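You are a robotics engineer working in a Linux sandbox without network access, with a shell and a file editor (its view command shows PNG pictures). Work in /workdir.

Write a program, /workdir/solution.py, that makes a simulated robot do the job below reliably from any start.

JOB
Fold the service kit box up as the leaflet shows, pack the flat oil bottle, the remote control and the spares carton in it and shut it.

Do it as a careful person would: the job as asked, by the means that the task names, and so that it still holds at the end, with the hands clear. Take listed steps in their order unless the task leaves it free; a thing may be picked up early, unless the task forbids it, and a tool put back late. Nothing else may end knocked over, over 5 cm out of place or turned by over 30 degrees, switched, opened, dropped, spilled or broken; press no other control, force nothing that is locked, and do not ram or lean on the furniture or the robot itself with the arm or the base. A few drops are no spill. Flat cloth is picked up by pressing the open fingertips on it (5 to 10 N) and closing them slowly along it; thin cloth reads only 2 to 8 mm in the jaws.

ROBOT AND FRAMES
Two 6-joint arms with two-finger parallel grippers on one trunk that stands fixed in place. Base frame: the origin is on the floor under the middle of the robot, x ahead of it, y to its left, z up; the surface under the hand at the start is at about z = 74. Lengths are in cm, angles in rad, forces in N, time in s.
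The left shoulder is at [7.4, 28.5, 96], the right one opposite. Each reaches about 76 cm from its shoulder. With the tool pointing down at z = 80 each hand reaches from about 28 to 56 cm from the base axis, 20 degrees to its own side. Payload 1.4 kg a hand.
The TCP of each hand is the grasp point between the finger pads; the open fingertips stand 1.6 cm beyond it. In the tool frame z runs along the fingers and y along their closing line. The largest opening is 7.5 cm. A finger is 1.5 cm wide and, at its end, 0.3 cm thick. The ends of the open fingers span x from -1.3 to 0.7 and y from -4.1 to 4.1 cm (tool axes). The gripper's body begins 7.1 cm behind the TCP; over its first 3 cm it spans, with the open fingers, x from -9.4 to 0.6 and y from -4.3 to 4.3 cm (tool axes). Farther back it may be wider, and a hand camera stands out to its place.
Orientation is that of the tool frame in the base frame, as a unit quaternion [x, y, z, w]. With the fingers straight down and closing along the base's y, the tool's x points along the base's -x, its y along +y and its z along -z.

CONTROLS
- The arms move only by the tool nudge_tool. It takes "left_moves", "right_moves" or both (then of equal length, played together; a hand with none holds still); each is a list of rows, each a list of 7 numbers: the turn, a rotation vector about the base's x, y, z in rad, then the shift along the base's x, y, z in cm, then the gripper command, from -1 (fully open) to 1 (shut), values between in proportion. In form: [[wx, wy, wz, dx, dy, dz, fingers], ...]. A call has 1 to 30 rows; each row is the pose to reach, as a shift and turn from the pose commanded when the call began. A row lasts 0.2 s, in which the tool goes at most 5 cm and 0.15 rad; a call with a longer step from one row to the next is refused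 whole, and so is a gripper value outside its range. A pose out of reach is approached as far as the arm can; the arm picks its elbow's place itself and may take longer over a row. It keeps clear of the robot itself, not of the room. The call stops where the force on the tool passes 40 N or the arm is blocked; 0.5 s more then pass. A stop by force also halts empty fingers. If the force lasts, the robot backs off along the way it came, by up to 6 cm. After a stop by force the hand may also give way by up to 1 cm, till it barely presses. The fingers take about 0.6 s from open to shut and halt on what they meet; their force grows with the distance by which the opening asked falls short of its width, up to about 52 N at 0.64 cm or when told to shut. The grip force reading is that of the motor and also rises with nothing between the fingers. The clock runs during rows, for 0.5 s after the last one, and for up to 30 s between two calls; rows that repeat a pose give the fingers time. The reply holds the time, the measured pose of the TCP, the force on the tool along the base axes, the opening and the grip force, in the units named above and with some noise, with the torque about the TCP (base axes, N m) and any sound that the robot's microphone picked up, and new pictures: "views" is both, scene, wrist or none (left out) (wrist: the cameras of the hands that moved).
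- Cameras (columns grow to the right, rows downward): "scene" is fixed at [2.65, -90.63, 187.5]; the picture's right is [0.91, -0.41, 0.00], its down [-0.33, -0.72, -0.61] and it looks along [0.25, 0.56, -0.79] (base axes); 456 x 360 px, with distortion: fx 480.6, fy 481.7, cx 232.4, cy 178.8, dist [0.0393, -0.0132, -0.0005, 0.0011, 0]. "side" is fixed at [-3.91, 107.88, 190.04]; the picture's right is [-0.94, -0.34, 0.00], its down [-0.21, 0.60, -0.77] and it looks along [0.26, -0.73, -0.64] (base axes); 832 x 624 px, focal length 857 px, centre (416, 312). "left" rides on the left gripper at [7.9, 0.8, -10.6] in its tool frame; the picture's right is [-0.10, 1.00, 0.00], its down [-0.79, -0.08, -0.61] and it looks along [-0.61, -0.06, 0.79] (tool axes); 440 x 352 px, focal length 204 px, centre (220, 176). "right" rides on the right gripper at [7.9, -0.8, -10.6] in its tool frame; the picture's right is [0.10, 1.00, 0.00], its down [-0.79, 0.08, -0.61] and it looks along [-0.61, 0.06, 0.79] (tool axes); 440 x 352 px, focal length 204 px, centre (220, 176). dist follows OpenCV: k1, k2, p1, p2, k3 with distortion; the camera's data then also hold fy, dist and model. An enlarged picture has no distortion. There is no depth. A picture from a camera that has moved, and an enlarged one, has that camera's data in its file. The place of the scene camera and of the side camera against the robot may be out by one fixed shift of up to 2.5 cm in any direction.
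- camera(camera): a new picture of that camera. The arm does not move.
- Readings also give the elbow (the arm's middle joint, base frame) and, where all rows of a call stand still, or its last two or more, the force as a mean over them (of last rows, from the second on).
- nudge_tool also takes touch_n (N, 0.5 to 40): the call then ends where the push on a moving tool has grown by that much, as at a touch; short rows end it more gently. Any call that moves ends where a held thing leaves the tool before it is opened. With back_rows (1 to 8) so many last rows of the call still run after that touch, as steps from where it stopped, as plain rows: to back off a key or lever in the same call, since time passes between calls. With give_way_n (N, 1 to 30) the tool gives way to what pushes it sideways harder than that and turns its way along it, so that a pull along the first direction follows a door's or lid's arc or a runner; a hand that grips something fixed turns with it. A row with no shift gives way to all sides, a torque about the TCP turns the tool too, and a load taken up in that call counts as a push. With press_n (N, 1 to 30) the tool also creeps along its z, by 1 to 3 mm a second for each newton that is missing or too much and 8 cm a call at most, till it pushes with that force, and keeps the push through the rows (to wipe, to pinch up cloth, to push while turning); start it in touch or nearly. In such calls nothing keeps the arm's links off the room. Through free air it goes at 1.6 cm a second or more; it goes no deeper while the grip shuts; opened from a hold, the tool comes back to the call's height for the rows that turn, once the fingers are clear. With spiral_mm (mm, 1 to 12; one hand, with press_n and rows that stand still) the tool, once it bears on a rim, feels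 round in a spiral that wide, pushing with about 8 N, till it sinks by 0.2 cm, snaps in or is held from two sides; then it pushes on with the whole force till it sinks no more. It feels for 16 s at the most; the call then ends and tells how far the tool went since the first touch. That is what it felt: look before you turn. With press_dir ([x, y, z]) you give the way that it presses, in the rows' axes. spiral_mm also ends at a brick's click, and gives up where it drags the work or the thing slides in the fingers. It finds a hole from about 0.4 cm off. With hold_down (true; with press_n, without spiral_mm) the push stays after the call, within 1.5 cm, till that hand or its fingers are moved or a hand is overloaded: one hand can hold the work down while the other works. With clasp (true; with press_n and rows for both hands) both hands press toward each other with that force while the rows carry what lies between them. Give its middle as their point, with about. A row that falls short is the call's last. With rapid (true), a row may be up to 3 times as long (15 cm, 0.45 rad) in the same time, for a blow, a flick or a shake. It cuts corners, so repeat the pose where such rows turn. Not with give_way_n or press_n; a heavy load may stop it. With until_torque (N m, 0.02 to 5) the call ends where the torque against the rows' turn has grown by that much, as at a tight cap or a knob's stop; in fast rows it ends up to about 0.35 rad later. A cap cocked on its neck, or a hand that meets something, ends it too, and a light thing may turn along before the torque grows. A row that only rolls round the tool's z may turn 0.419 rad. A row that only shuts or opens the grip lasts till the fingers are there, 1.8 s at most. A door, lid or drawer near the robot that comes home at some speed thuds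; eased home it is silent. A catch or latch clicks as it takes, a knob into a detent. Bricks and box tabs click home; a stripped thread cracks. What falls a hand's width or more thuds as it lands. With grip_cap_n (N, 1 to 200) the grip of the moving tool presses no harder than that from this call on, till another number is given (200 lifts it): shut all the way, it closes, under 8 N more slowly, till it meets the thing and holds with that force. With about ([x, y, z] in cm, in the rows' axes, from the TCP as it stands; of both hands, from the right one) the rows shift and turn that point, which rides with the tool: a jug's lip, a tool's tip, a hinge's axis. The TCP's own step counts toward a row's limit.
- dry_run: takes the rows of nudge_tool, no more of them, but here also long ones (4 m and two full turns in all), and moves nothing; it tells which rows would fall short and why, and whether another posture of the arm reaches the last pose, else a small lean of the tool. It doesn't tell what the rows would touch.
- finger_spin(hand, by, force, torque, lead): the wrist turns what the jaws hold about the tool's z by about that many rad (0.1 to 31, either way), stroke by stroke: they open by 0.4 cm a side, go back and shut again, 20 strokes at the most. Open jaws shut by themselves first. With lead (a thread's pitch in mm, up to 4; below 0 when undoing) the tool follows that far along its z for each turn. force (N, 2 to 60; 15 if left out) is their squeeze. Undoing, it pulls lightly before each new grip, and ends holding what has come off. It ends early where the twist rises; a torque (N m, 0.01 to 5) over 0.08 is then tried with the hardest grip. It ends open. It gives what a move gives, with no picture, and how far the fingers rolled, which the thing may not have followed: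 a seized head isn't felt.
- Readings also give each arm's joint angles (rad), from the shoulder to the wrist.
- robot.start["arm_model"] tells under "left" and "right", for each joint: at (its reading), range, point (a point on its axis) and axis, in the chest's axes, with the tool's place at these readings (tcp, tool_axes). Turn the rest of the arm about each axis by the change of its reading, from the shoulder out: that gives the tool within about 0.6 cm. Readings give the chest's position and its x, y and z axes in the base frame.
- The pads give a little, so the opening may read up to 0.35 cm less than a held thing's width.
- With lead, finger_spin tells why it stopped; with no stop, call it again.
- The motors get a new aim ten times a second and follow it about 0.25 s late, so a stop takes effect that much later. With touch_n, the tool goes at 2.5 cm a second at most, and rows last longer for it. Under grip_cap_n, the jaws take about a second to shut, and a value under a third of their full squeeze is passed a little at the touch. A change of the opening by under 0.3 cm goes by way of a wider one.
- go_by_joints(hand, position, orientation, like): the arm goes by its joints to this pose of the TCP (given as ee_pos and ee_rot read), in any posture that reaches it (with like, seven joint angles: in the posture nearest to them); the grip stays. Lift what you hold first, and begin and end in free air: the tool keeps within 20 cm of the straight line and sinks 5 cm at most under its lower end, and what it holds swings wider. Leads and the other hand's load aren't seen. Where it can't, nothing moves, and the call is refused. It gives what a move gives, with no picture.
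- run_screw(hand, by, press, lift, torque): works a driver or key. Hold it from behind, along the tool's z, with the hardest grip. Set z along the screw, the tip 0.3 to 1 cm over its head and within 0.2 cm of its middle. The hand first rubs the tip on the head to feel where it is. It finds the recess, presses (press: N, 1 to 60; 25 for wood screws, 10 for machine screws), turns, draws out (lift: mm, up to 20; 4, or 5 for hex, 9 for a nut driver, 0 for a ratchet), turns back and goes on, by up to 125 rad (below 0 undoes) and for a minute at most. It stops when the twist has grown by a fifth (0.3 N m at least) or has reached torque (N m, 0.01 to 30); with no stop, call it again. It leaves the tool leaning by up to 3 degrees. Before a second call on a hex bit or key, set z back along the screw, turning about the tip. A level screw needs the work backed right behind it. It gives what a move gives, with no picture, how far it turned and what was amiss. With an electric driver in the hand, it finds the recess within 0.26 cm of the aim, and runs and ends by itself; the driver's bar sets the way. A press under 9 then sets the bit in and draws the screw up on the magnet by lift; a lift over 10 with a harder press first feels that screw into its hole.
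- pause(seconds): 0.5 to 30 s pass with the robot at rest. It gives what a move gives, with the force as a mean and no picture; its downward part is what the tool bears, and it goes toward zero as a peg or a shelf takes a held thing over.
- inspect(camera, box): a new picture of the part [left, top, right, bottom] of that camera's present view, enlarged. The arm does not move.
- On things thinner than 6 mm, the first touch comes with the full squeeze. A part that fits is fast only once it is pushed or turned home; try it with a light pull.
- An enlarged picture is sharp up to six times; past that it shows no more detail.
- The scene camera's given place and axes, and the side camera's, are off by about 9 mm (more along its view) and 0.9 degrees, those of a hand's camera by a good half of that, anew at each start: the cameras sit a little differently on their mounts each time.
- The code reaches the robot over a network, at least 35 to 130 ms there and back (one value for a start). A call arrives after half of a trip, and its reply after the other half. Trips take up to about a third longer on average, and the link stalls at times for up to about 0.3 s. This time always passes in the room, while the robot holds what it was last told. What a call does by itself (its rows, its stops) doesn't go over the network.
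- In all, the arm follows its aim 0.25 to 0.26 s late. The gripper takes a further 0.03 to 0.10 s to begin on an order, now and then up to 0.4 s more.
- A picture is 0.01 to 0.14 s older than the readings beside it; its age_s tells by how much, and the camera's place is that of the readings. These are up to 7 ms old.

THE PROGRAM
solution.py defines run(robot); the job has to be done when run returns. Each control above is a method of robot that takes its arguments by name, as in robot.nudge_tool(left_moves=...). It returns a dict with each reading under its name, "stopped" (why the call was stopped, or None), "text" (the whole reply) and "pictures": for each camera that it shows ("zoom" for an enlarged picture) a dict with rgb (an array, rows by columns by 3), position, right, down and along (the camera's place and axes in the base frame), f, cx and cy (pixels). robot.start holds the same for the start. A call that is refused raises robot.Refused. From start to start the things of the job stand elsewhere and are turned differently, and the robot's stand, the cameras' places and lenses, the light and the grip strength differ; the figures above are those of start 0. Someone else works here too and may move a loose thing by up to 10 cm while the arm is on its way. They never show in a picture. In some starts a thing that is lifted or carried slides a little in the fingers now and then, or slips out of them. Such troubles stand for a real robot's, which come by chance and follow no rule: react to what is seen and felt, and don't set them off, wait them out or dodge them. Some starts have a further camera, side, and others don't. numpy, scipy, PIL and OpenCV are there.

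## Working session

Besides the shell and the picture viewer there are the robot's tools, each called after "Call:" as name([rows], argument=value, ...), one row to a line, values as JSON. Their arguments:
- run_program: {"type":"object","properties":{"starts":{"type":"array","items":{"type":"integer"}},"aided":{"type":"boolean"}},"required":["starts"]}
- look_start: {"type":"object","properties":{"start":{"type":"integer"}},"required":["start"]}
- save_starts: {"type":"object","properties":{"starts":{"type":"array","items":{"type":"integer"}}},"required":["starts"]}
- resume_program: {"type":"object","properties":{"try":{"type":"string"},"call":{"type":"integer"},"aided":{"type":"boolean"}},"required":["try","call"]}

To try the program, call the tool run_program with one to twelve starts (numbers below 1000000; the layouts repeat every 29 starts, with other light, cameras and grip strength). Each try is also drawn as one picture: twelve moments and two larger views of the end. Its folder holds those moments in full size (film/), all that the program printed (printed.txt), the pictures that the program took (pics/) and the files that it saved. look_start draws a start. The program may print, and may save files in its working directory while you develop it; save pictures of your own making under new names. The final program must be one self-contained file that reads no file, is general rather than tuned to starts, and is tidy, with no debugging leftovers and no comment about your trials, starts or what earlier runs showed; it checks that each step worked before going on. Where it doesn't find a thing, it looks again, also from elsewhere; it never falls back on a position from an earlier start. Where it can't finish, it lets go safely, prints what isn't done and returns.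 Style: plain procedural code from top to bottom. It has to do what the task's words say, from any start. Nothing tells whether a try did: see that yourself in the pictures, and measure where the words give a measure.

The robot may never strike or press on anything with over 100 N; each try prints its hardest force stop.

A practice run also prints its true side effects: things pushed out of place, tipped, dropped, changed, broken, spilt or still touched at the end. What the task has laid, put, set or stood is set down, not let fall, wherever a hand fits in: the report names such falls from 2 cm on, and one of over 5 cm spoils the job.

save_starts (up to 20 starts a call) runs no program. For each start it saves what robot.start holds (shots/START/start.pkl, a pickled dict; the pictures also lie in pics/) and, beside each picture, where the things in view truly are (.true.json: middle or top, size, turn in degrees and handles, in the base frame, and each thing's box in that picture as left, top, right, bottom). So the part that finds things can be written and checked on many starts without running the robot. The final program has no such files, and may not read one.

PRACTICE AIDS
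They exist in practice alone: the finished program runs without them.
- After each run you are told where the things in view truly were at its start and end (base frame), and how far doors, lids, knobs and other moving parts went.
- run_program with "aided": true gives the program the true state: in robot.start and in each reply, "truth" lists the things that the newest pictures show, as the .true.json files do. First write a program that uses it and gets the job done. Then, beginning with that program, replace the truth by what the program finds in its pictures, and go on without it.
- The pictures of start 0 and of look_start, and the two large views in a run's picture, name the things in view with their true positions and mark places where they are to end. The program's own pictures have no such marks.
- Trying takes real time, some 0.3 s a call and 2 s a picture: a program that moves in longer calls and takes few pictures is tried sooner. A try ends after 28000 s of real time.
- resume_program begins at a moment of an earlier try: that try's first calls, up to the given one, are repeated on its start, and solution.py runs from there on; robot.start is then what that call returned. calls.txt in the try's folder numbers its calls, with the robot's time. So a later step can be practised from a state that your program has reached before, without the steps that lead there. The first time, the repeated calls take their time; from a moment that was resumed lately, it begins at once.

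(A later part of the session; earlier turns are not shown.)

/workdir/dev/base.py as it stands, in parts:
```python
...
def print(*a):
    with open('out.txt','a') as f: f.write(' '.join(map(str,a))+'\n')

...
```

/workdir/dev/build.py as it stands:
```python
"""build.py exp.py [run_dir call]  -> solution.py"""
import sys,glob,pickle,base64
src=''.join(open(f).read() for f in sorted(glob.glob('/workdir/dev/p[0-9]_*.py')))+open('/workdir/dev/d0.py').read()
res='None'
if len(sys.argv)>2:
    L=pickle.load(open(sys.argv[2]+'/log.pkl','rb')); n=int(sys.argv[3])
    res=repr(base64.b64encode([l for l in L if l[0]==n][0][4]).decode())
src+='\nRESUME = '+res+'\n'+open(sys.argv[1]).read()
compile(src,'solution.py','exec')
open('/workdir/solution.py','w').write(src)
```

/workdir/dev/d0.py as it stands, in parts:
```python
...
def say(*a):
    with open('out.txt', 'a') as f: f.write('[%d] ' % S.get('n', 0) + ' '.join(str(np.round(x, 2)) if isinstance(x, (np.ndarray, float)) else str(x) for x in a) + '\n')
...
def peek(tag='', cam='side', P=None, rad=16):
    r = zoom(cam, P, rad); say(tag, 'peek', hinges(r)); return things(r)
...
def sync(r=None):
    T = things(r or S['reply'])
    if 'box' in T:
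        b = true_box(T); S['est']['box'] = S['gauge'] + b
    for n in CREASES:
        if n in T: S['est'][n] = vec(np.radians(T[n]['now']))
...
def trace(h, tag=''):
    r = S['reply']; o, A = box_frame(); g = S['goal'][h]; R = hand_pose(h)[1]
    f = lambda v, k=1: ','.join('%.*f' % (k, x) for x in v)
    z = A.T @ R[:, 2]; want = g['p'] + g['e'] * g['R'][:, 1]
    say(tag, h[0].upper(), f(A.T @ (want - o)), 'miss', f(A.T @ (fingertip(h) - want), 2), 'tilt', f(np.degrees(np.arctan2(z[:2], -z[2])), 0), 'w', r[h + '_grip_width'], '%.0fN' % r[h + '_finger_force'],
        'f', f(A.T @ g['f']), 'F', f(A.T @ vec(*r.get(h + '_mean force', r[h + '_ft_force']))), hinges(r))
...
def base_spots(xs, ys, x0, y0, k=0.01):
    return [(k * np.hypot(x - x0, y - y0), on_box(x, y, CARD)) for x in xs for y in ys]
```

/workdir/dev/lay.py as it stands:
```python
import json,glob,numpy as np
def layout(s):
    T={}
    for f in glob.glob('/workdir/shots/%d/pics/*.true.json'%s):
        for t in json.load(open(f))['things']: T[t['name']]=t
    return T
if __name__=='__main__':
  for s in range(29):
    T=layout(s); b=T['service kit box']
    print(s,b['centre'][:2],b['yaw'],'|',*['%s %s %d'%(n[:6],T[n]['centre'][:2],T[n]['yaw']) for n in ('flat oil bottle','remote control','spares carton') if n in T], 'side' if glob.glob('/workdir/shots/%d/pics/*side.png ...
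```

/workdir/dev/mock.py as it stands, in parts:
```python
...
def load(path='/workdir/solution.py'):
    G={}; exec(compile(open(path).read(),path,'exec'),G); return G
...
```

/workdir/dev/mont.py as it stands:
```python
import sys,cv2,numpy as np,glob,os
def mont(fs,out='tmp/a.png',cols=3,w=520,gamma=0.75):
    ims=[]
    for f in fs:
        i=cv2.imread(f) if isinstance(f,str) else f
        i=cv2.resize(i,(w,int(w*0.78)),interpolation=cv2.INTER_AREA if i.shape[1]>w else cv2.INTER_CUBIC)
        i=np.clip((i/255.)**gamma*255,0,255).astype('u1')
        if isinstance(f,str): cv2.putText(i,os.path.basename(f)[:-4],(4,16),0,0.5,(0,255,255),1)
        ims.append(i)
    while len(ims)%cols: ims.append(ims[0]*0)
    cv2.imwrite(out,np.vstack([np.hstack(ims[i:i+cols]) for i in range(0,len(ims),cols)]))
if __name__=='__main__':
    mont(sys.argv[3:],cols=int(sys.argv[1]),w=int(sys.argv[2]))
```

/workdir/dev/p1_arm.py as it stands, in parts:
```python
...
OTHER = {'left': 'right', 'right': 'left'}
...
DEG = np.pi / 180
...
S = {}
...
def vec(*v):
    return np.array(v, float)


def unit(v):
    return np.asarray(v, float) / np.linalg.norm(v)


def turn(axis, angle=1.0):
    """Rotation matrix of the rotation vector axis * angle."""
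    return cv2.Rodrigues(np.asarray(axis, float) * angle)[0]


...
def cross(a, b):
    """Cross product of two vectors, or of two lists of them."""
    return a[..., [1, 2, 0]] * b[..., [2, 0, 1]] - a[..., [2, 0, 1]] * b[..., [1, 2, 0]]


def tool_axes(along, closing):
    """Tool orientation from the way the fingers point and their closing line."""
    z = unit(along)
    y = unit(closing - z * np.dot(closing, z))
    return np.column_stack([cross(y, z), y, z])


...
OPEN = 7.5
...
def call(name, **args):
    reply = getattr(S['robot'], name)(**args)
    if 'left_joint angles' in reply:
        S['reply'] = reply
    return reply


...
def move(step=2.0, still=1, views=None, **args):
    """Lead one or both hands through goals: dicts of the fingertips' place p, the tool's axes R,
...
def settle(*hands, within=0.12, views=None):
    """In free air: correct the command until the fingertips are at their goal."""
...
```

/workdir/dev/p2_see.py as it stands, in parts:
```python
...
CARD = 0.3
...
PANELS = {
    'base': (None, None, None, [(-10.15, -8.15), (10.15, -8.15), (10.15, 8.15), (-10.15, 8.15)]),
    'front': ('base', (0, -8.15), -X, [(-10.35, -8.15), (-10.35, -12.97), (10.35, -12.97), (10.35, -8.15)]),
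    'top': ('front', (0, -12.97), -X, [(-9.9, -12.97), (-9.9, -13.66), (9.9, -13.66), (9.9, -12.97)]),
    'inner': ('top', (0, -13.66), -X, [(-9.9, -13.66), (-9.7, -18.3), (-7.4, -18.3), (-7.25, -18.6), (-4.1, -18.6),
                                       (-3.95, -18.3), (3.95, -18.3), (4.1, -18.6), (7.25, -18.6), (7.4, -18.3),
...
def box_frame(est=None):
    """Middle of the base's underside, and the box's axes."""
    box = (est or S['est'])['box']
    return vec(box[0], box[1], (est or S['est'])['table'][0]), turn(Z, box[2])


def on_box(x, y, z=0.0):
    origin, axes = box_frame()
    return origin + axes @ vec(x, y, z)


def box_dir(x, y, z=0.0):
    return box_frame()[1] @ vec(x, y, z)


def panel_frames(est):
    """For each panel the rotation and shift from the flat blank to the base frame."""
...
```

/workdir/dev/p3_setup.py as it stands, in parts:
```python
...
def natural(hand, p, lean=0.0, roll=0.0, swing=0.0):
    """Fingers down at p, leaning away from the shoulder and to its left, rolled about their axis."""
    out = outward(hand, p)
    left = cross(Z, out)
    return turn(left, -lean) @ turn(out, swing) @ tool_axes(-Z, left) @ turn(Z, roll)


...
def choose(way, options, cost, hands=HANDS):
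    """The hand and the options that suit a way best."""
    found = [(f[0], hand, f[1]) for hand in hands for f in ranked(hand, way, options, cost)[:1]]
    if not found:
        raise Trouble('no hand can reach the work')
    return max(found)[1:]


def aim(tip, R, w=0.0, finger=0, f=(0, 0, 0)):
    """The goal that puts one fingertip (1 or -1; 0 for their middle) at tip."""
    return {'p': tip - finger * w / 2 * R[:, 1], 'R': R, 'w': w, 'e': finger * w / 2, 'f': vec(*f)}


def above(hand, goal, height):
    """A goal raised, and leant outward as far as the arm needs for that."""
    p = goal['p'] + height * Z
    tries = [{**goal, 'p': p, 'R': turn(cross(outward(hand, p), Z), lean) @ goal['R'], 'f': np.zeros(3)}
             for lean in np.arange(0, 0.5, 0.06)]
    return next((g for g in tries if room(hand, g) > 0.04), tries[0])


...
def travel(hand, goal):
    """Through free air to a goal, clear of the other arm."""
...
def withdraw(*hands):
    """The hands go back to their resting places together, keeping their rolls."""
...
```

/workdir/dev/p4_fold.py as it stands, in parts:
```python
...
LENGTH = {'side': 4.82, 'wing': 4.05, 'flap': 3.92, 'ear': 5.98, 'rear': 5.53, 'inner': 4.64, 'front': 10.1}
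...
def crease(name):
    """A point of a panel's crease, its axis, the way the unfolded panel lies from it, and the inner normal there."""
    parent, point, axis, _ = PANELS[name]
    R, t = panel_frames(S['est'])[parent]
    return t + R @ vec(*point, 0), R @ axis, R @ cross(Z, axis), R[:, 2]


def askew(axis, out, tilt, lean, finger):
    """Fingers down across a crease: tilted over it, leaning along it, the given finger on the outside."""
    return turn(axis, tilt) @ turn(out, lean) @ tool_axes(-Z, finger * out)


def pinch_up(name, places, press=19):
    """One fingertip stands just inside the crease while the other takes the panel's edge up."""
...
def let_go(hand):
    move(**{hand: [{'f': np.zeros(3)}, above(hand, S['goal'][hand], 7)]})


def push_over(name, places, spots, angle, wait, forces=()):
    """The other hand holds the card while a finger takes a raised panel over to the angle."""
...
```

```bash
cd /workdir; cat > dev/e31.py <<'E'
def lid_spots(xs, ys, x0, y0): return base_spots(xs, ys, x0, y0)
def main(robot):
    sync(); let_go('left'); withdraw()
    for s, sx in (('+', 1), ('-', -1)):
        pinch_up('wing' + s, (20, 22, 24)); sync()
        push_over('wing' + s, (20, 22, 24), base_spots(-sx * vec(-2, 2, 6), (15.5, 19, 23), 0, 20), 150, 12, (10, 13, 15)); sync()
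        peek('wing', P=on_box(0, 20)); sync()
    pinch_up('flap', (-2, 0, 2)); sync()
    push_over('flap', (-2, 0, 2), base_spots((-4, 0, 4), (15.5, 18), 0, 18), 160, 12, (12, 15, 18, 20)); sync()
    withdraw(); peek('flap', P=on_box(0, 20))
E
python3 dev/build.py dev/e31.py runs/040_start7 265; python3 dev/mock.py 7 runs/040_start7 265 | tail -20
```

```text
[267] Traceback (most recent call last):
  File "/workdir/solution.py", line 1016, in run
    main(robot)
    ~~~~^^^^^^^
  File "/workdir/solution.py", line 1057, in main
    pinch_up('wing' + s, (20, 22, 24)); sync()
    ~~~~~~~~^^^^^^^^^^^^^^^^^^^^^^^^^^
  File "/workdir/solution.py", line 768, in pinch_up
    hand, option = choose(lambda hand, *o: [pose(*o, -4, span + 0.7, press), pose(*o, 27, span, press)],
                   ~~~~~~^^^^^^^^^^^^^^^^^^^^^^^^^^^^^^^^^^^^^^^^^^^^^^^^^^^^^^^^^^^^^^^^^^^^^^^^^^^^^^^
                          (places, np.arange(-0.4, 0.41, 0.1), (1, -1)),
                          ^^^^^^^^^^^^^^^^^^^^^^^^^^^^^^^^^^^^^^^^^^^^^^
                          lambda hand, place, lean, finger: 0.01 * abs(place - np.mean(places)) + 0.9 * lean ** 2)
                          ^^^^^^^^^^^^^^^^^^^^^^^^^^^^^^^^^^^^^^^^^^^^^^^^^^^^^^^^^^^^^^^^^^^^^^^^^^^^^^^^^^^^^^^^
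  File "/workdir/solution.py", line 620, in choose
    raise Trouble('no hand can reach the work')
Trouble: no hand can reach the work

 cpu 0.1 sim 6 calls 2
```

```bash
cd /workdir; cat > dev/p5_pack.py <<'E'


# ---------------------------------------------------------------- moving the box, packing, shutting

def drag(target, walls):
    """A hand takes one of the upright walls and slides the box to the target (x, y, turn)."""
    now = S['est']['box'].copy()

    def pose(hand, name, place, lean, finger, share, w=0.0):
        origin, axes = box_frame({**S['est'], 'box': now + share * (target - now)})
        _, point, axis, _ = PANELS[name]
        R = axes @ askew(axis, cross(Z, axis), 0, lean, finger)
        return aim(origin + axes @ (vec(*point, 2.2) + place * np.abs(axis)), R, w)

    hand, option = choose(lambda hand, *o: [pose(hand, *o, 0), pose(hand, *o, 1), pose(hand, *o, 0.5)],
                          (walls, (-3, 0, 3), np.arange(-0.6, 0.61, 0.15), (1, -1)),
                          lambda hand, name, place, lean, finger: 0.01 * abs(place) + 0.2 * lean ** 2)
    say('drag', hand, option)
    withdraw(OTHER[hand])
    start = pose(hand, *option, 0, 4)
    travel(hand, above(hand, start, 7))
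    move(**{hand: start})
    move(still=3, **{hand: {'w': 0}}, grip_cap_n=30, views=V); trace(hand)
    move(step=1.5, **{hand: [pose(hand, *option, share) for share in np.linspace(0.1, 1, 10)]}, views=V); trace(hand)
    settle(hand)
    move(still=2, **{hand: {'w': 4}}, grip_cap_n=200)
    move(**{hand: above(hand, S['goal'][hand], 7)}, views=V); trace(hand)
    S['est']['box'] = target.copy()


# name: width, length, height, and its place across the box
ITEMS = {'oil bottle': (3.8, 10.7, 2.0, -5.9), 'remote control': (3.6, 9.6, 1.7, -0.3), 'spares carton': (4.4, 6.6, 2.0, 5.6)}


def carry(name, place, heading):
    """Take a thing across its width and set it down at a place, its width along the heading."""
    width = ITEMS[name][0]
    x, y, angle = S['items'][name]
    centre = vec(x, y, S['est']['table'][0])

    def pose(at, angle, way, lean, w, swing=0.0):
        R = tool_axes(-Z, way * turn(Z, angle)[:, 0]) @ turn(X, swing) @ turn(Y, lean)
        return aim(at + Z * (0.45 + 0.5 * abs(lean)) + 0.6 * np.tan(lean) * unit(R[:, 0] * vec(1, 1, 0)), R, w)

    def ends(hand, first, second, lean, swing):
        return [pose(centre, angle, first, lean, width + 2.6, swing), pose(place, heading, second, lean, width + 1)]

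    hand, option = choose(ends, ((1, -1), (1, -1), np.arange(-0.75, 0.76, 0.15), (-0.2, 0, 0.2)),
                          lambda hand, first, second, lean, swing: 0.3 * lean ** 2 + 3 * swing ** 2)
    say('carry', name, hand, option)
    take, put = ends(hand, *option)
    withdraw(OTHER[hand])
    travel(hand, above(hand, take, 9))
    move(**{hand: above(hand, take, 2.5)})
    settle(hand)
    move(step=1, **{hand: take}, views=V); trace(hand)
    move(still=4, **{hand: {'w': 0}}, grip_cap_n=20); trace(hand)
    move(**{hand: above(hand, {**take, 'w': 0}, 10)}, views=V); trace(hand)
    travel(hand, above(hand, {**put, 'w': 0}, 10))
    move(**{hand: above(hand, {**put, 'w': 0}, 5.5)})
    settle(hand)
    move(step=1, **{hand: [{**put, 'w': 0}, {'f': -3 * Z}]}, views=V); trace(hand)
    move(still=3, **{hand: {'w': put['w'], 'f': np.zeros(3)}}, grip_cap_n=200); trace(hand)
    move(**{hand: above(hand, put, 10)}, views=V); trace(hand)


def shut_lid(spots):
    """The shut fingers take the lid up and over while the other hand holds the box down."""
    def pose(hand, place, lean, roll, swing, a, force=(0, 0), off=0.0):
        est = {**S['est'], 'back': vec(min(a, 90) * DEG), 'lid': vec(max(a - 90, 0) * DEG)}
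        axes, origin = panel_frames(est)['lid']
        tip = origin + axes @ vec(place, np.interp(a, (45, 75, 170), (28.5, 26.3, 26.8)) + off, np.interp(a, (0, 45, 75), (0.5, 0.3, -0.4)))
        return aim(tip, natural(hand, tip, lean, roll, swing), f=axes @ vec(0, -force[0], force[1]))

    def way(hand, place, lean, roll, swing):
        return [pose(hand, place, lean, roll, swing, a) for a in (0, 45, 90, 135, 180)]
E
cat > dev/e31.py <<'E'
def main(robot):
    sync(); let_go('left')
    drag(vec(39.5, -6, 0), ('side+', 'side-', 'front')); peek(); sync()
    for s, sx in (('+', 1), ('-', -1)):
        pinch_up('wing' + s, (20, 22, 24)); sync()
        push_over('wing' + s, (20, 22, 24), base_spots(-sx * vec(-2, 2, 6), (15.5, 19, 23), 0, 20), 150, 12, (10, 13, 15)); sync()
        peek('wing', P=on_box(0, 20)); sync()
    pinch_up('flap', (-2, 0, 2)); sync()
    push_over('flap', (-2, 0, 2), base_spots((-4, 0, 4), (15.5, 18), 0, 18), 160, 12, (12, 15, 18, 20)); sync()
    withdraw(); peek('flap', P=on_box(0, 20))
E
python3 dev/build.py dev/e31.py runs/040_start7 265; python3 dev/mock.py 7 runs/040_start7 265 | tail -20
```

```text
[266] drag right ('side-', 0, np.float64(1.1102230246251565e-16), 1)
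[274]  peek 
[274] pinch wing+ left (22, np.float64(0.09999999999999987), 1)
[282] push wing+ left (24, -0.13, np.float64(-0.1499999999999999), -1) hold [-6.  15.5  0.3] [ 0.03  0.04 -1.  ]
[305] wing peek 
[305] pinch wing- left (22, np.float64(-1.1102230246251565e-16), -1)
[314] push wing- right (20, -0.2, np.float64(-0.29999999999999993), 1) hold [ 6.  23.   0.3] [-0.21 -0.19 -0.96]
[337] wing peek 
[337] pinch flap left (0, np.float64(-1.1102230246251565e-16), 1)
[345] push flap left (2, -0.2, np.float64(0.15000000000000013), 1) hold [-4.  15.5  0.3] [ 0.03  0.04 -1.  ]
[370] flap peek 
 cpu 3.8 sim 254 calls 98
```

Call:
resume_program(try="040_start7", call=265, aided=true)

```text
start 7: the program ran to its end; ended at 655 s after 34 calls; force stops 0; side effects: kit box lid is still touched; picture: runs/041_start7/film.png
truly, at the start (base frame, cm): service kit box middle [41.3, -7.9, 74.1], turned -10.0 degrees; flat oil bottle middle [42.3, -39.9, 75.0], turned 101.0 degrees; service kit box inside top [41.3, -7.7, 74.3], turned -10.0 degrees; remote control middle [30.0, -34.9, 74.8], turned -107.0 degrees; spares carton middle [30.3, 27.5, 75.0], turned -177.0 degrees; service kit box left back ear middle [30.9, 4.7, 74.1], turned to 0.0 degrees (shut 90.0, open 0.0); service kit box inner wall middle [38.4, -23.6, 74.1], turned to -0.0 degrees (shut 90.0, open 0.0); service kit box wall top middle [38.9, -21.0, 74.1], turned to -0.0 degrees (shut 90.0, open 0.0); service kit box front wall middle [39.4, -18.3, 74.1], turned to -0.0 degrees (shut 90.0, open 0.0); service kit box left side middle [28.9, -5.6, 74.1], turned to 0.0 degrees (shut 90.0, open 0.0); service kit box left front ear middle [27.0, -16.2, 74.1], turned to -0.0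 degrees (shut 90.0, open 0.0); service kit box left lid wing middle [33.7, 14.8, 74.1], turned to 0.0 degrees (shut 90.0, open 0.0); service kit box back wall middle [43.2, 2.5, 74.1], turned to -0.0 degrees (shut 90.0, open 0.0); service kit box right front ear middle [51.7, -20.7, 74.1], turned to -0.0 degrees (shut 90.0, open 0.0); service kit box lid middle [45.0, 12.4, 74.1], turned to 0.0 degrees (shut 90.0, open 0.0); service kit box right side middle [53.7, -10.1, 74.1], turned to 0.0 degrees (shut 90.0, open 0.0)
truly, at the end (base frame, cm): service kit box middle [38.8, -6.7, 74.2], turned 0.0 degrees; flat oil bottle middle [42.3, -39.9, 75.0], turned 101.0 degrees; service kit box inside top [38.8, -6.5, 74.3], turned 0.0 degrees; remote control middle [30.0, -34.9, 74.8], turned -107.0 degrees; spares carton middle [29.1, 28.0, 75.0], turned 167.0 degrees; service kit box right lid wing middle [50.4, 14.2, 74.2], turned to 0.1 degrees (shut 90.0, open 0.0); service kit box left back ear middle [31.3, 1.8, 76.5], turned to 76.1 degrees (shut 90.0, open 0.0); service kit box left lid wing middle [27.3, 14.3, 74.2], turned to 0.4 degrees (shut 90.0, open 0.0); service kit box back wall middle [38.8, 3.9, 74.1], turned to -0.1 degrees (shut 90.0, open 0.0); service kit box lid middle [38.9, 13.9, 74.1], turned to 0.2 degrees (shut 90.0, open 0.0); service kit box right back ear middle [46.3, 1.6, 76.6], turned to 79.8 degrees (shut 90.0, open 0.0); service kit box lid flap middle [38.9, 23.5, 74.2], turned to 0.1 degrees (shut 90.0, open 0.0); service kit box left side middle [28.6, -6.6, 76.6], turned to 90.1 degrees (shut 90.0, open 0.0); service kit box right side middle [48.9, -6.7, 76.6], turned to 89.9 degrees (shut 90.0, open 0.0); service kit box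 left front ear middle [31.5, -14.5, 76.5], turned to 89.6 degrees (shut 90.0, open 0.0); service kit box inner wall middle [38.7, -14.2, 76.7], turned to 99.2 degrees (shut 90.0, open 0.0)
truly, parts that move: service kit box left back ear turns from 90 (shut) to 0 (open) degrees: 0 at the start, 0 to 76.2 on the way, 76.1 at the end; service kit box inner wall turns from 90 (shut) to 0 (open) degrees: -0 at the start, -0 to 112.1 on the way, 99.2 at the end; service kit box wall top turns from 90 (shut) to 0 (open) degrees: -0 at the start, -0 to 97.7 on the way, 79.8 at the end; service kit box front wall turns from 90 (shut) to 0 (open) degrees: -0 at the start, -0 to 90.6 on the way, 89.5 at the end; service kit box left side turns from 90 (shut) to 0 (open) degrees: 0 at the start, 0 to 90.2 on the way, 90.1 at the end; service kit box left front ear turns from 90 (shut) to 0 (open) degrees: -0 at the start, -0 to 89.6 on the way, 89.6 at the end; service kit box left lid wing turns from 90 (shut) to 0 (open) degrees: 0 at the start, 0 to 0.4 on the way, 0.4 at the end; service kit box back wall turns from 90 (shut) to 0 (open) degrees: -0 at the start, -0.7 to 0.6 on the way, -0.1 at the end
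```

```bash
cd /workdir; cat runs/041*/out.txt | sed -e 's/front=.*rear-=[0-9]*//' -e 's/np.float64//g' | cut -c1-190
```

```text
[266] drag right ('side-', 0, (1.1102230246251565e-16), 1)
[270]  R -10.2,-0.0,2.2 miss -0.05,-0.18,-0.24 tilt -1,-0 w 0.22 31N f 0.0,0.0,0.0 F -0.1,-0.0,0.4  box [41.3, -7.8, 74.2] -10.0 t0
[271]  R -12.8,-1.0,2.2 miss 0.19,-0.14,-0.08 tilt -1,-0 w 0.22 31N f 0.0,0.0,0.0 F 1.0,1.4,-1.5  box [38.9, -7.0, 74.3] -2.0 t1
[275]  R -12.8,-1.0,9.2 miss 0.07,-0.03,0.07 tilt 0,0 w 4.02 0N f 0.0,0.0,0.0 F -0.0,-0.4,-0.8  box [38.7, -6.7, 74.2] 0.0 t0
[276]  peek 
[276] pinch wing+ left (22, (0.09999999999999987), 1)
[283]  L 10.3,22.0,0.3 miss 0.29,-0.50,-0.32 tilt -3,5 w 5.16 0N f 0.0,0.0,-19.0 F -1.6,0.9,17.8 
[284]  L 9.9,22.0,0.3 miss 0.32,-0.39,-0.52 tilt -3,5 w 3.6 16N f 0.0,0.0,-19.0 F 2.3,-0.4,16.2  box [38.8, -6.6, 74.2] -1.0 t0
[285]  L 9.2,22.0,0.4 miss 0.06,-0.70,-0.53 tilt 27,4 w 3.12 0N f 0.0,0.0,-19.0 F 1.7,0.3,15.3 
[287]  L 9.2,22.0,7.4 miss 0.14,-0.04,0.28 tilt 16,6 w 5.42 0N f 0.0,0.0,0.0 F -2.8,0.2,0.2  box [38.8, -6.7, 74.2] 0.0 t0
[287] push wing+ left (22, -0.2, (-0.29999999999999993), -1) hold [-6.  15.5  0.3] [ 0.03  0.04 -1.  ]
[291]  R -6.0,15.5,0.3 miss -0.12,0.22,0.53 tilt 1,2 w 0.0 45N f 0.0,0.0,-22.0 F -1.0,-0.5,24.6 inner=99 side+=90 rear+=80 side-=90 ear-=90 rear-=76
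[295]  L 14.5,22.0,0.0 miss -0.43,-0.04,-0.25 tilt -12,-18 w 6.46 0N f 0.0,0.0,-2.5 F 1.2,0.8,5.0 inner=99 side+=90 rear+=80 side-=90 ear-=90 rear-=76
[296]  L 13.8,22.0,-0.2 miss -0.71,-0.08,-0.01 tilt -13,-18 w 6.5 2N f -5.0,-0.0,0.0 F 7.3,-0.1,-0.8 inner=99 side+=90 rear+=80 side-=90 ear-=90 rear-=76
[297]  L 13.5,22.0,1.5 miss -6.81,-0.65,-0.43 tilt -27,-19 w 6.48 0N f -9.0,-0.0,1.7 F 0.1,0.5,0.5 inner=99 side+=90 rear+=80 side-=90 ear-=90 rear-=76
[298]  L 13.0,22.0,2.5 miss -6.56,-0.54,-0.67 tilt -27,-19 w 6.48 0N f -8.3,0.0,0.1 F 1.7,-0.2,-0.6 inner=99 side+=90 rear+=80 side-=90 ear-=90 rear-=76
[299] Traceback (most recent call last):
  File "solution.py", line 1092, in run
    main(robot)
    ~~~~^^^^^^^
  File "solution.py", line 1134, in main
    push_over('wing' + s, (20, 22, 24), base_spots(-sx * vec(-2, 2, 6), (15.5, 19, 23), 0, 20), 150, 12, (10, 13, 15)); sync()
    ~~~~~~~~~^^^^^^^^^^^^^^^^^^^^^^^^^^^^^^^^^^^^^^^^^^^^^^^^^^^^^^^^^^^^^^^^^^^^^^^^^^^^^^^^^^^^^^^^^^^^^^^^^^^^^^^^^
  File "solution.py", line 832, in push_over
    push(hand, [pose(*option, a) for a in np.r_[np.linspace(min(begin + 38, upto), upto, int((upto - begin) / 20)), upto]], views=V)
    ~~~~^^^^^^^^^^^^^^^^^^^^^^^^^^^^^^^^^^^^^^^^^^^^^^^^^^^^^^^^^^^^^^^^^^^^^^^^^^^^^^^^^^^^^^^^^^^^^^^^^^^^^^^^^^^^^^^^^^^^^^^^^^^^
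  File "solution.py", line 734, in push
    raise Trouble('the %s hand lost its touch' % hand)
<run_path>.Trouble: the left hand lost its touch
```

```bash
cd /workdir; ls runs/041*/*.png; python3 dev/mont.py 3 520 runs/041*/c285_left.png runs/041*/c287_left.png runs/041*/c296_left.png; grep -h -A5 "pinch " runs/024*/out.txt runs/026*/out.txt runs/036*/out.txt | sed -e 's/np.float64//g' | cut -c1-170; python3 -c "
import pickle
L=pickle.load(open('runs/041_start7/log.pkl','rb')); S=pickle.loads(L[-1][4]); print(S['gauge'],S['est'])"
```

```text
runs/041_start7/c270_right.png
runs/041_start7/c271_right.png
runs/041_start7/c275_right.png
runs/041_start7/c276_zoom.png
runs/041_start7/c285_left.png
runs/041_start7/c287_left.png
runs/041_start7/c296_left.png
runs/041_start7/c297_left.png
runs/041_start7/c298_left.png
runs/041_start7/film.png
[12] pinch side- right (0, (-1.1102230246251565e-16), 1)
[19]  R -9.6,0.0,0.3 miss 0.17,0.40,0.55 tilt 2,1 w 5.96 0N f 0.0,0.0,-20.0 F 4.2,-0.1,26.5  box [41.3, -7.9, 74.1] -10.0 t0
[20]  R -9.6,0.0,0.3 miss -0.15,0.46,0.47 tilt 2,1 w 5.48 13N f 0.0,0.0,-20.0 F -2.0,-0.9,24.9  box [41.1, -7.8, 74.1] -11.0 t0
[21]  R -9.6,0.0,0.3 miss -0.15,0.46,0.47 tilt 2,1 w 5.48 12N f 0.0,0.0,-20.0 F -2.1,-1.0,24.9 
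[22]  R -9.6,-0.0,0.3 miss -0.03,0.32,0.48 tilt -8,0 w 5.42 9N f 0.0,0.0,-20.0 F -3.6,-1.2,23.8 side-=12
[23]  R -9.6,-0.0,0.3 miss 0.00,0.32,0.48 tilt -19,0 w 5.26 10N f 0.0,0.0,-20.0 F -2.7,-1.6,22.7 side-=25
--
[51] pinch side+ right (-5, (0.09999999999999987), -1)
[58]  R 9.6,-5.0,0.3 miss 0.10,0.20,0.21 tilt -2,6 w 6.0 0N f 0.0,0.0,-18.0 F -2.5,0.7,21.0 side-=88 ear-=-14 box [41.3, -7.9, 74.1] -10.0 t0
[59]  R 9.6,-5.0,0.3 miss 0.21,0.12,0.00 tilt -2,6 w 5.42 13N f 0.0,0.0,-18.0 F 1.2,0.7,18.5 side-=88 ear-=-14
[60]  R 9.6,-5.0,0.3 miss 0.16,0.09,-0.04 tilt -2,6 w 5.4 12N f 0.0,0.0,-18.0 F 1.1,0.6,17.5 side-=88 ear-=-14
[61]  R 9.6,-5.0,0.3 miss 0.10,0.26,-0.02 tilt 10,7 w 5.36 9N f 0.0,0.0,-18.0 F 1.1,-0.3,17.6 side+=14 side-=88 ear-=-14
[62]  R 9.6,-5.0,0.3 miss -0.21,0.25,-0.17 tilt 18,7 w 3.84 0N f 0.0,0.0,-18.0 F 0.6,0.1,16.6 side+=5 side-=88 ear-=-14 box [41.4, -7.9, 74.2] -10.0 t0
--
[186] pinch inner right (0, (-1.1102230246251565e-16), -1)
[193]  R 0.0,-14.4,0.2 miss 0.33,-0.25,0.01 tilt 1,3 w 5.76 0N f 0.0,0.0,-19.0 F 0.3,2.5,20.6 side+=81 ear+=77 rear+=80 side-=78 ear-=78 rear-=76
[194]  R 0.0,-14.0,0.2 miss 0.16,-0.53,-0.19 tilt -0,2 w 4.76 14N f 0.0,0.0,-19.0 F -1.9,-1.2,19.3 side+=81 ear+=77 rear+=80 side-=78 ear-=78 rear-=76 box [41.2, -8.3, 74
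[195]  R 0.0,-13.2,0.3 miss 0.10,-0.42,-0.14 tilt -1,-28 w 4.28 12N f 0.0,0.0,-19.0 F -0.5,-1.4,16.8 top=8 inner=24 side+=84 ear+=80 rear+=80 side-=78 ear-=78 rear-=76 bo
[197]  R 0.0,-13.2,7.3 miss -0.07,-0.12,0.15 tilt -0,-15 w 5.98 0N f 0.0,0.0,0.0 F 1.1,0.9,-0.6 top=-1 inner=6 side+=87 ear+=77 rear+=80 side-=78 ear-=78 rear-=76 box [41
[197] push front right (0, -0.2, (1.1102230246251565e-16), -1) hold [-3.   5.   0.3] [-0.13 -0.21 -0.97]
[0.74478016 0.7784924  0.01603314] {'box': array([ 3.95447802e+01, -5.92150760e+00,  1.22452749e-02]), 'table': array([74.26864453]), 'scene': array([0., 0., 0., 0., 0., 0.]), 'side': array([0., 0., 0., 0., 0., 0.]), 'left': array([ 3.77625037e-02, -2.06644688e-03, -2.01074135e-03,  1.06908838e-02,
        1.19108984e-02, -2.01849097e-02, -3.36209518e-01,  5.02971846e-02,
        7.22678941e-01,  5.14333997e-05,  6.08716692e-03,  8.84519397e-04]), 'right': array([ 0.01342878, -0.01531747, -0.00040186, -0.04950736, -0.00162355,
       -0.01192593,  0.06732771,  0.13687308,  0.04105181, -0.00476475,
        0.00022246, -0.00080008]), 'front': array([1.56206968]), 'top': array([1.39277274]), 'inner': array([1.73136662]), 'back': array([-0.]), 'lid': array([0.]), 'flap': array([0.00174533]), 'side+': array([1.57079633]), 'ear+': array([1.56381501]), 'rear+': array([1.39277274]), 'wing+': array([0.00349066]), 'side-': array([1.57428699]), 'ear-': array([1.56381501]), 'rear-': array([1.32819556]), 'wing-': array([0.00174533])}
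```

View /workdir/tmp/a.png

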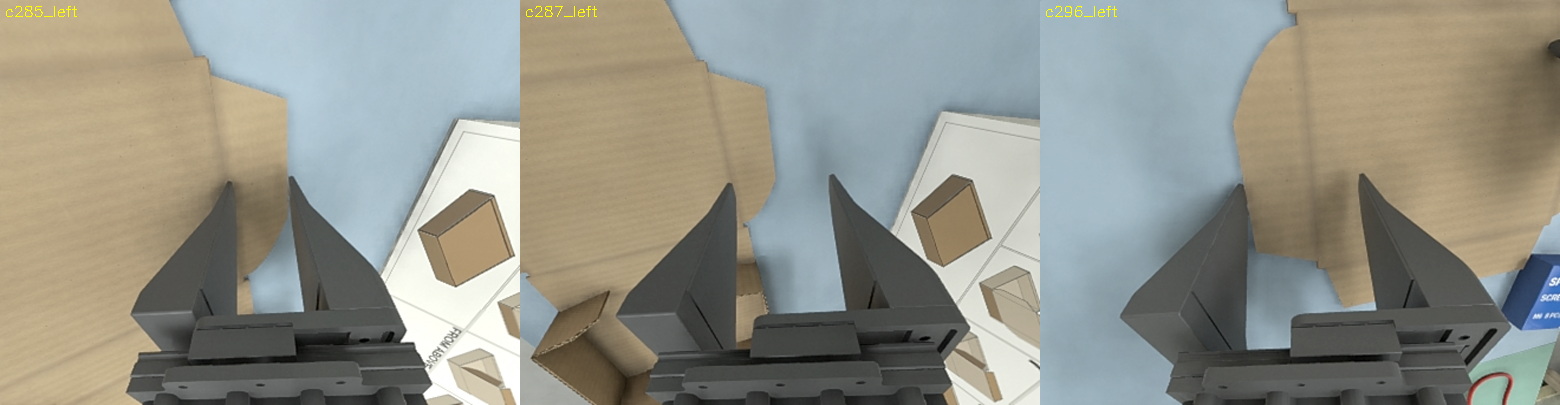

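```bash
cd /workdir; cat >> dev/p4_fold.py <<'E'


def fold(name, places, angle, wait, strokes=4):
    """One fingertip holds the card down inside the crease while the other finger takes the panel up, stroke by
    stroke, and at last presses it over to the angle."""
    at, axis, out, up = crease(name)
    length = LENGTH[name.strip('+-')]
    along = box_dir(*np.abs(PANELS[name][2]))

    def pose(place, lean, finger, inside, tilt, w, press=0.0):
        goal = aim(at + place * along - inside * out + CARD / 2 * up, askew(axis, out, tilt * DEG, lean, finger),
                   w + 0.6, -finger, -press * (Z + 0.15 * out))
        return {**goal, 'w': w}

    hand, (*option, top) = choose(
        lambda hand, place, lean, finger, top: [pose(place, lean, finger, 2, -4, 7, 22), pose(place, lean, finger, 3.3, top, 3, 22),
                                                pose(place, lean, finger, 2, top, 6, 22)],
        (places, np.arange(-0.4, 0.41, 0.1), (1, -1), (40, 35, 30)),
        lambda hand, place, lean, finger, top: 0.01 * abs(place - np.mean(places)) + 0.9 * lean ** 2 - 0.01 * top)
    say('fold', name, hand, option, top)
    withdraw(OTHER[hand])
    width = lambda: S['reply'][hand + '_grip_width'] + 0.1
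    rests = S['est'][name][0]
    for stroke in range(strokes):
        flat = rests < 10 * DEG
        inside = min(6.7 - length * np.cos(rests), 3.3)
        w, tilt = min(inside + length * np.cos(rests) + 0.7, OPEN), -3 if flat else 0
        start = pose(*option, inside, tilt, w)
        if stroke == 0:
            travel(hand, above(hand, start, 8))
        move(**{hand: above(hand, start, 0.7)})
        settle(hand)
        share = 0.6 if flat else 1
        move(step=0.4, still=1, **{hand: [start, {'f': pose(*option, inside, tilt, w, 22)['f'], 'e': share * start['e']}]}); trace(hand)
        cap = 12 if flat else 9
        goal = pose(*option, inside, tilt, w - 1, 22)
        move(still=4, grip_cap_n=cap, **{hand: {**goal, 'w': w - 2.5, 'e': share * goal['e']}}, views=V); trace(hand)
        if flat:
            inside = width() + 0.3 - length * np.cos(rests); say('inside', inside)
        lap = length * np.sin(rests - tilt * DEG) - inside * np.sin(tilt * DEG)
        for tilt in np.linspace(tilt, top, 4)[1:]:
            bend = np.arcsin(min((max(lap, 0.1) + inside * np.sin(tilt * DEG)) / length, 1))
            w = min(length * np.cos(bend) + inside * np.cos(tilt * DEG) - 0.3, width())
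            move(still=2, **{hand: {**pose(*option, inside, tilt, w, 22), 'w': max(w - 1.5, 0)}}, views=V); trace(hand)
        bend = np.arccos(np.clip((width() + 0.3 - inside * np.cos(top * DEG)) / length, -1, 1))
        say('angle', top + bend / DEG)
        if bend > 70 * DEG:
            w = (inside * np.sin(angle * DEG) + 0.02) / np.sin((angle - top) * DEG) - 0.3
            move(step=0.5, still=4, grip_cap_n=25, **{hand: {**pose(*option, inside, top, w, 22), 'w': max(w - 0.25, 0)}}, views=V); trace(hand, w)
            call('pause', seconds=wait)
            move(step=0.7, grip_cap_n=200, **{hand: [pose(*option, inside, top, 4.5, 15), pose(*option, inside, 10, 5.5, 5),
                                                    above(hand, pose(*option, inside, 10, 5.5), 8)]}, views=V); trace(hand)
            return
        rests = 0.57 * (bend + (top - 12) * DEG)
        move(step=1, **{hand: [pose(*option, inside, top, OPEN, 10), above(hand, pose(*option, inside, top, OPEN), 0.7)]}, views=V); trace(hand, rests / DEG)
    move(**{hand: above(hand, S['goal'][hand], 8)})
E
cat > dev/e32.py <<'E'
def main(robot):
    sync()
    for s, sx in (('+', 1), ('-', -1)):
        fold('wing' + s, (20, 22, 24), 152, 12); sync()
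    fold('flap', (-2, 0, 2), 160, 12); sync()
    withdraw(); peek('flap', P=on_box(0, 20))
E
python3 dev/build.py dev/e32.py runs/041_start7 275; python3 dev/mock.py 7 runs/041_start7 275 | sed -e 's/np.float64//g' | tail -30
```

```text
[275] fold wing+ left [22, (0.2999999999999998), 1] 30
[280] inside 1.25
[283] angle 120.32
[286] fold wing- left [22, (-1.1102230246251565e-16), -1] 35
[290] inside 1.25
[293] angle 124.63
[296] fold flap left [0, (-1.1102230246251565e-16), 1] 40
[300] inside 1.38
[303] angle 130.4
[308] flap peek 
 cpu 0.6 sim 106 calls 29
```

Call:
resume_program(try="041_start7", call=275, aided=true)

```text
start 7: the program ran to its end; ended at 731 s after 47 calls; force stops 0; side effects: none; picture: runs/042_start7/film.png
truly, at the start (base frame, cm): service kit box middle [41.3, -7.9, 74.1], turned -10.0 degrees; flat oil bottle middle [42.3, -39.9, 75.0], turned 101.0 degrees; service kit box inside top [41.3, -7.7, 74.3], turned -10.0 degrees; remote control middle [30.0, -34.9, 74.8], turned -107.0 degrees; spares carton middle [30.3, 27.5, 75.0], turned -177.0 degrees; service kit box left back ear middle [30.9, 4.7, 74.1], turned to 0.0 degrees (shut 90.0, open 0.0); service kit box inner wall middle [38.4, -23.6, 74.1], turned to -0.0 degrees (shut 90.0, open 0.0); service kit box wall top middle [38.9, -21.0, 74.1], turned to -0.0 degrees (shut 90.0, open 0.0); service kit box front wall middle [39.4, -18.3, 74.1], turned to -0.0 degrees (shut 90.0, open 0.0); service kit box left side middle [28.9, -5.6, 74.1], turned to 0.0 degrees (shut 90.0, open 0.0); service kit box left front ear middle [27.0, -16.2, 74.1], turned to -0.0 degrees (shut 90.0, open 0.0); service kit box left lid wing middle [33.7, 14.8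, 74.1], turned to 0.0 degrees (shut 90.0, open 0.0); service kit box back wall middle [43.2, 2.5, 74.1], turned to -0.0 degrees (shut 90.0, open 0.0); service kit box right front ear middle [51.7, -20.7, 74.1], turned to -0.0 degrees (shut 90.0, open 0.0); service kit box lid middle [45.0, 12.4, 74.1], turned to 0.0 degrees (shut 90.0, open 0.0); service kit box right side middle [53.7, -10.1, 74.1], turned to 0.0 degrees (shut 90.0, open 0.0)
truly, at the end (base frame, cm): service kit box middle [38.7, -7.7, 74.2], turned -1.0 degrees; flat oil bottle middle [42.3, -39.9, 75.0], turned 101.0 degrees; service kit box inside top [38.7, -7.5, 74.3], turned -1.0 degrees; remote control middle [30.0, -34.9, 74.8], turned -107.0 degrees; spares carton middle [29.1, 28.0, 75.0], turned 167.0 degrees; service kit box lid flap middle [39.0, 20.7, 76.1], turned to 87.4 degrees (shut 90.0, open 0.0); service kit box wall top middle [38.7, -15.5, 79.0], turned to 79.8 degrees (shut 90.0, open 0.0); red lead middle [31.0, 46.7, 74.3]; service kit box left lid wing middle [27.4, 13.4, 74.2], turned to 0.3 degrees (shut 90.0, open 0.0); service kit box lid middle [38.9, 12.9, 74.1], turned to 0.0 degrees (shut 90.0, open 0.0); service kit box front wall middle [38.7, -15.9, 76.6], turned to 89.5 degrees (shut 90.0, open 0.0); service kit box inner wall middle [38.7, -15.2, 76.7], turned to 99.2 degrees (shut 90.0, open 0.0); service kit box left side middle [28.6, -7.6, 76.6], turned to 90.1 degrees (shut 90.0, open 0.0); service kit box right lid wing middle [50.5, 13.1, 74.2], turned to 0.7 degrees (shut 90.0, open 0.0); service kit box left back ear middle [31.3, 0.9, 76.5], turned to 75.7 degrees (shut 90.0, open 0.0); red plug middle [33.4, 57.3, 74.6], turned 0.0 degrees
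truly, parts that move: service kit box left back ear turns from 90 (shut) to 0 (open) degrees: 0 at the start, 0 to 76.1 on the way, 75.7 at the end; service kit box inner wall turns from 90 (shut) to 0 (open) degrees: -0 at the start, -0 to 99.2 on the way, 99.2 at the end; service kit box wall top turns from 90 (shut) to 0 (open) degrees: -0 at the start, -0 to 79.8 on the way, 79.8 at the end; service kit box front wall turns from 90 (shut) to 0 (open) degrees: -0 at the start, -0 to 89.5 on the way, 89.5 at the end; service kit box left side turns from 90 (shut) to 0 (open) degrees: 0 at the start, 0 to 90.2 on the way, 90.1 at the end; service kit box left front ear turns from 90 (shut) to 0 (open) degrees: -0 at the start, -0 to -0 on the way, -0 at the end; service kit box left lid wing turns from 90 (shut) to 0 (open) degrees: 0 at the start, 0 to 0.8 on the way, 0.3 at the end; service kit box back wall turns from 90 (shut) to 0 (open) degrees: -0 at the start, -0.7 to 0.3 on the way, -0 at the end
```

```bash
cd /workdir; cat > dev/out.sh <<'E'
cat /workdir/runs/$1*/out.txt | sed -E -e "s/ (${2:-zzz})[+-]?=-?[0-9]+//g" -e 's/np.float64//g' -e 's/([0-9]\.[0-9]{2})[0-9]{6,}(e-[0-9]+)?/\1/g' | cut -c1-${3:-190}
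E
sh dev/out.sh 042 'front|top|inner|side|ear|rear'
```

```text
[275] fold wing+ left [22, (0.29), 1] 30
[282]  L 8.6,22.0,0.2 miss 0.26,-0.51,-0.13 tilt -2,16 w 7.42 0N f -3.3,-0.0,-22.0 F 0.3,1.1,23.4 box [38.7, -6.8, 74.2] 0.0 t0
[283]  L 8.4,22.0,0.2 miss 0.21,-0.60,-0.23 tilt -2,15 w 5.72 8N f -3.3,-0.0,-22.0 F 3.5,0.2,21.0 box [38.9, -6.8, 74.2] -1.0 t0
[283] inside 2.07
[284]  L 7.6,22.0,0.3 miss -0.79,-0.74,-0.38 tilt 6,15 w 4.32 0N f -3.3,-0.0,-22.0 F 3.2,-0.3,20.5 wing+=1
[285]  L 7.6,22.0,0.3 miss -0.93,-0.70,-0.54 tilt 16,15 w 2.9 0N f -3.3,-0.0,-22.0 F 2.8,0.1,21.0 wing+=1
[286]  L 7.6,22.0,0.3 miss -0.96,-0.75,-0.68 tilt 27,16 w 1.36 0N f -3.3,-0.0,-22.0 F 1.8,-0.8,21.9 wing+=1 box [39.0, -6.8, 74.2] -1.0 t0
[286] angle 120.46
[287] 0.87 L 7.6,22.0,0.3 miss -0.35,-0.78,-0.40 tilt 29,16 w 0.58 0N f -3.3,-0.0,-22.0 F 2.6,-0.2,21.8 wing+=1
[289]  L 7.6,22.0,8.3 miss 0.05,-0.05,-0.24 tilt 9,17 w 5.52 0N f 0.0,0.0,0.0 F -0.2,0.1,-0.4 wing+=1 box [38.9, -6.8, 74.2] -1.0 t0
[289] fold wing- left [22, (-1.11), -1] 35
[292]  L -8.6,22.0,0.2 miss -0.01,-0.04,-0.05 tilt 3,-0 w 7.42 0N f 3.3,-0.0,-22.0 F -0.8,-0.2,23.9 wing+=1
[293]  L -8.4,22.0,0.2 miss -0.13,-0.07,-0.12 tilt 2,0 w 6.4 8N f 3.3,-0.0,-22.0 F -5.2,0.1,21.4 wing+=1 wing-=1
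[293] inside 2.75
[294]  L -6.9,22.0,0.3 miss 0.30,0.02,-0.39 tilt -10,-0 w 4.98 0N f 3.3,-0.0,-22.0 F -3.1,0.2,19.3 wing+=1 box [38.8, -6.8, 74.2] -1.0 t0
[295]  L -6.9,22.0,0.3 miss 0.32,0.15,-0.69 tilt -22,-0 w 3.52 0N f 3.3,-0.0,-22.0 F -4.3,0.9,18.4 wing+=1
[296]  L -6.9,22.0,0.3 miss 0.06,0.26,-0.88 tilt -35,-0 w 2.28 0N f 3.3,-0.0,-22.0 F -5.2,1.0,18.7 wing+=1
[296] angle 118.94
[297] 1.17 L -6.9,22.0,0.3 miss -0.35,0.19,-0.65 tilt -36,1 w 0.72 0N f 3.3,-0.0,-22.0 F -4.9,0.0,18.9 wing+=1 box [38.8, -6.9, 74.2] 0.0 t0
[299]  L -6.9,22.0,8.3 miss 0.19,-0.00,0.12 tilt -10,-0 w 5.52 0N f 0.0,0.0,0.0 F -0.5,0.4,-0.5 wing+=1
[299] fold flap left [0, (-1.11), 1] 40
[304]  L -0.0,27.1,0.2 miss 0.30,-0.06,-0.32 tilt 1,-2 w 7.42 0N f -0.0,-3.3,-22.0 F 1.6,1.1,22.7 wing+=1
[305]  L -0.0,26.9,0.2 miss 0.23,0.29,-0.37 tilt 0,-2 w 6.52 12N f -0.0,-3.3,-22.0 F -0.3,2.7,20.9 flap=1 wing+=1 box [38.8, -6.6, 74.2] 0.0 t0
[305] inside 3.0
[306]  L -0.0,25.3,0.3 miss 0.26,0.19,-0.37 tilt 0,11 w 6.36 14N f -0.0,-3.3,-22.0 F -0.6,5.1,20.7 flap=24 wing+=1
[307]  L -0.0,25.3,0.3 miss 0.21,0.29,-0.44 tilt -0,26 w 5.8 8N f -0.0,-3.3,-22.0 F -0.9,5.2,20.1 flap=48 wing+=1
[308]  L -0.0,25.3,0.3 miss 0.21,0.45,-0.56 tilt 0,41 w 4.5 8N f -0.0,-3.3,-22.0 F 0.2,5.7,19.7 flap=59 wing+=1 box [38.8, -7.3, 74.2] -1.0 t0
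[308] angle 88.41
[309] 43.56 L -0.0,25.3,1.0 miss 0.23,0.60,0.13 tilt 1,41 w 7.5 0N f 0.0,0.0,0.0 F -0.4,0.4,-1.2 flap=31 wing+=1 box [38.7, -7.7, 74.2] -1.0 t0
[313]  L -0.0,25.0,0.3 miss 0.12,-0.18,-0.36 tilt 0,-0 w 6.78 0N f -0.0,-3.3,-22.0 F 0.9,1.7,20.6 flap=31 wing+=1
[314]  L -0.0,25.0,0.3 miss 0.06,-0.68,-0.40 tilt -0,-1 w 4.4 6N f -0.0,-3.3,-22.0 F -0.1,3.1,19.8 flap=56 wing+=1 box [38.7, -7.6, 74.2] -1.0 t0
[315]  L -0.0,25.0,0.3 miss 0.07,-0.86,-0.52 tilt -0,11 w 3.14 0N f -0.0,-3.3,-22.0 F -1.0,3.5,20.2 flap=88 wing+=1 box [38.7, -7.7, 74.2] -1.0 t0
[316]  L -0.0,25.0,0.3 miss 0.02,-0.71,-0.65 tilt -0,25 w 1.44 5N f -0.0,-3.3,-22.0 F -1.0,4.0,20.2 flap=139 wing+=1
[317]  L -0.0,25.0,0.3 miss -0.08,-0.10,-0.62 tilt -1,40 w 0.88 10N f -0.0,-3.3,-22.0 F -1.2,5.7,20.2 flap=146 wing+=1
[317] angle 148.56
[318] 1.03 L -0.0,25.0,0.3 miss -0.11,0.14,-0.45 tilt -1,40 w 0.86 9N f -0.0,-3.3,-22.0 F -1.1,6.1,20.7 flap=146 wing+=1
[320]  L -0.0,25.0,8.3 miss 0.09,-0.11,0.04 tilt 0,10 w 5.48 0N f 0.0,0.0,0.0 F -0.6,0.2,-1.4 flap=87 wing+=1
[322] flap peek flap=87 wing+=1
```

```bash
cd /workdir; python3 - <<'E'
s=open('dev/p4_fold.py').read()
s=s.replace("cap = 12 if flat else 9","cap = 17 if flat else 9").replace("-press * (Z + 0.15 * out))","-press * (Z + 0.08 * out))")
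s=s.replace("""            move(still=2, **{hand: {**pose(*option, inside, tilt, w, 22), 'w': max(w - 1.5, 0)}}, views=V); trace(hand)""",
"""            move(still=2, grip_cap_n=cap, **{hand: {**pose(*option, inside, tilt, w, 22), 'w': max(w - 1.5, 0)}}, views=V); trace(hand)
            cap = max(cap - 3, 9)
            if flat and S['reply'][hand + '_finger_force'] < 3:
                break""")
s=s.replace("""        say('angle', top + bend / DEG)
        if bend > 70 * DEG:""","""        say('angle', top + bend / DEG)
        if bend > 70 * DEG and not flat:""")
s=s.replace("'w': max(w - 0.25, 0)}}","'w': max(w - 0.6, 0)}}")
s=s.replace("""        move(step=1, **{hand: [pose(*option, inside, top, OPEN, 10), above(hand, pose(*option, inside, top, OPEN), 0.7)]}, views=V); trace(hand, rests / DEG)""",
"""        move(step=1, **{hand: [pose(*option, inside, tilt, OPEN, 10), above(hand, pose(*option, inside, tilt, OPEN), 0.7)]}, views=V); trace(hand, rests / DEG)
        sync(); rests = S['est'][name][0]""")
open('dev/p4_fold.py','w').write(s)
E
cat > dev/e32.py <<'E'
def main(robot):
    sync()
    for s, sx in (('+', 1), ('-', -1)):
        fold('wing' + s, (20, 22, 24), 155, 12); sync()
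    fold('flap', (-2, 0, 2), 168, 12); sync()
    withdraw(); peek('flap', P=on_box(0, 20))
E
python3 dev/build.py dev/e32.py runs/042_start7 322; python3 dev/mock.py 7 runs/042_start7 322 | sed -e 's/np.float64//g' | tail -3
```

```text
KeyError: 'left_finger_force'

 cpu 0.3 sim 13 calls 5
```

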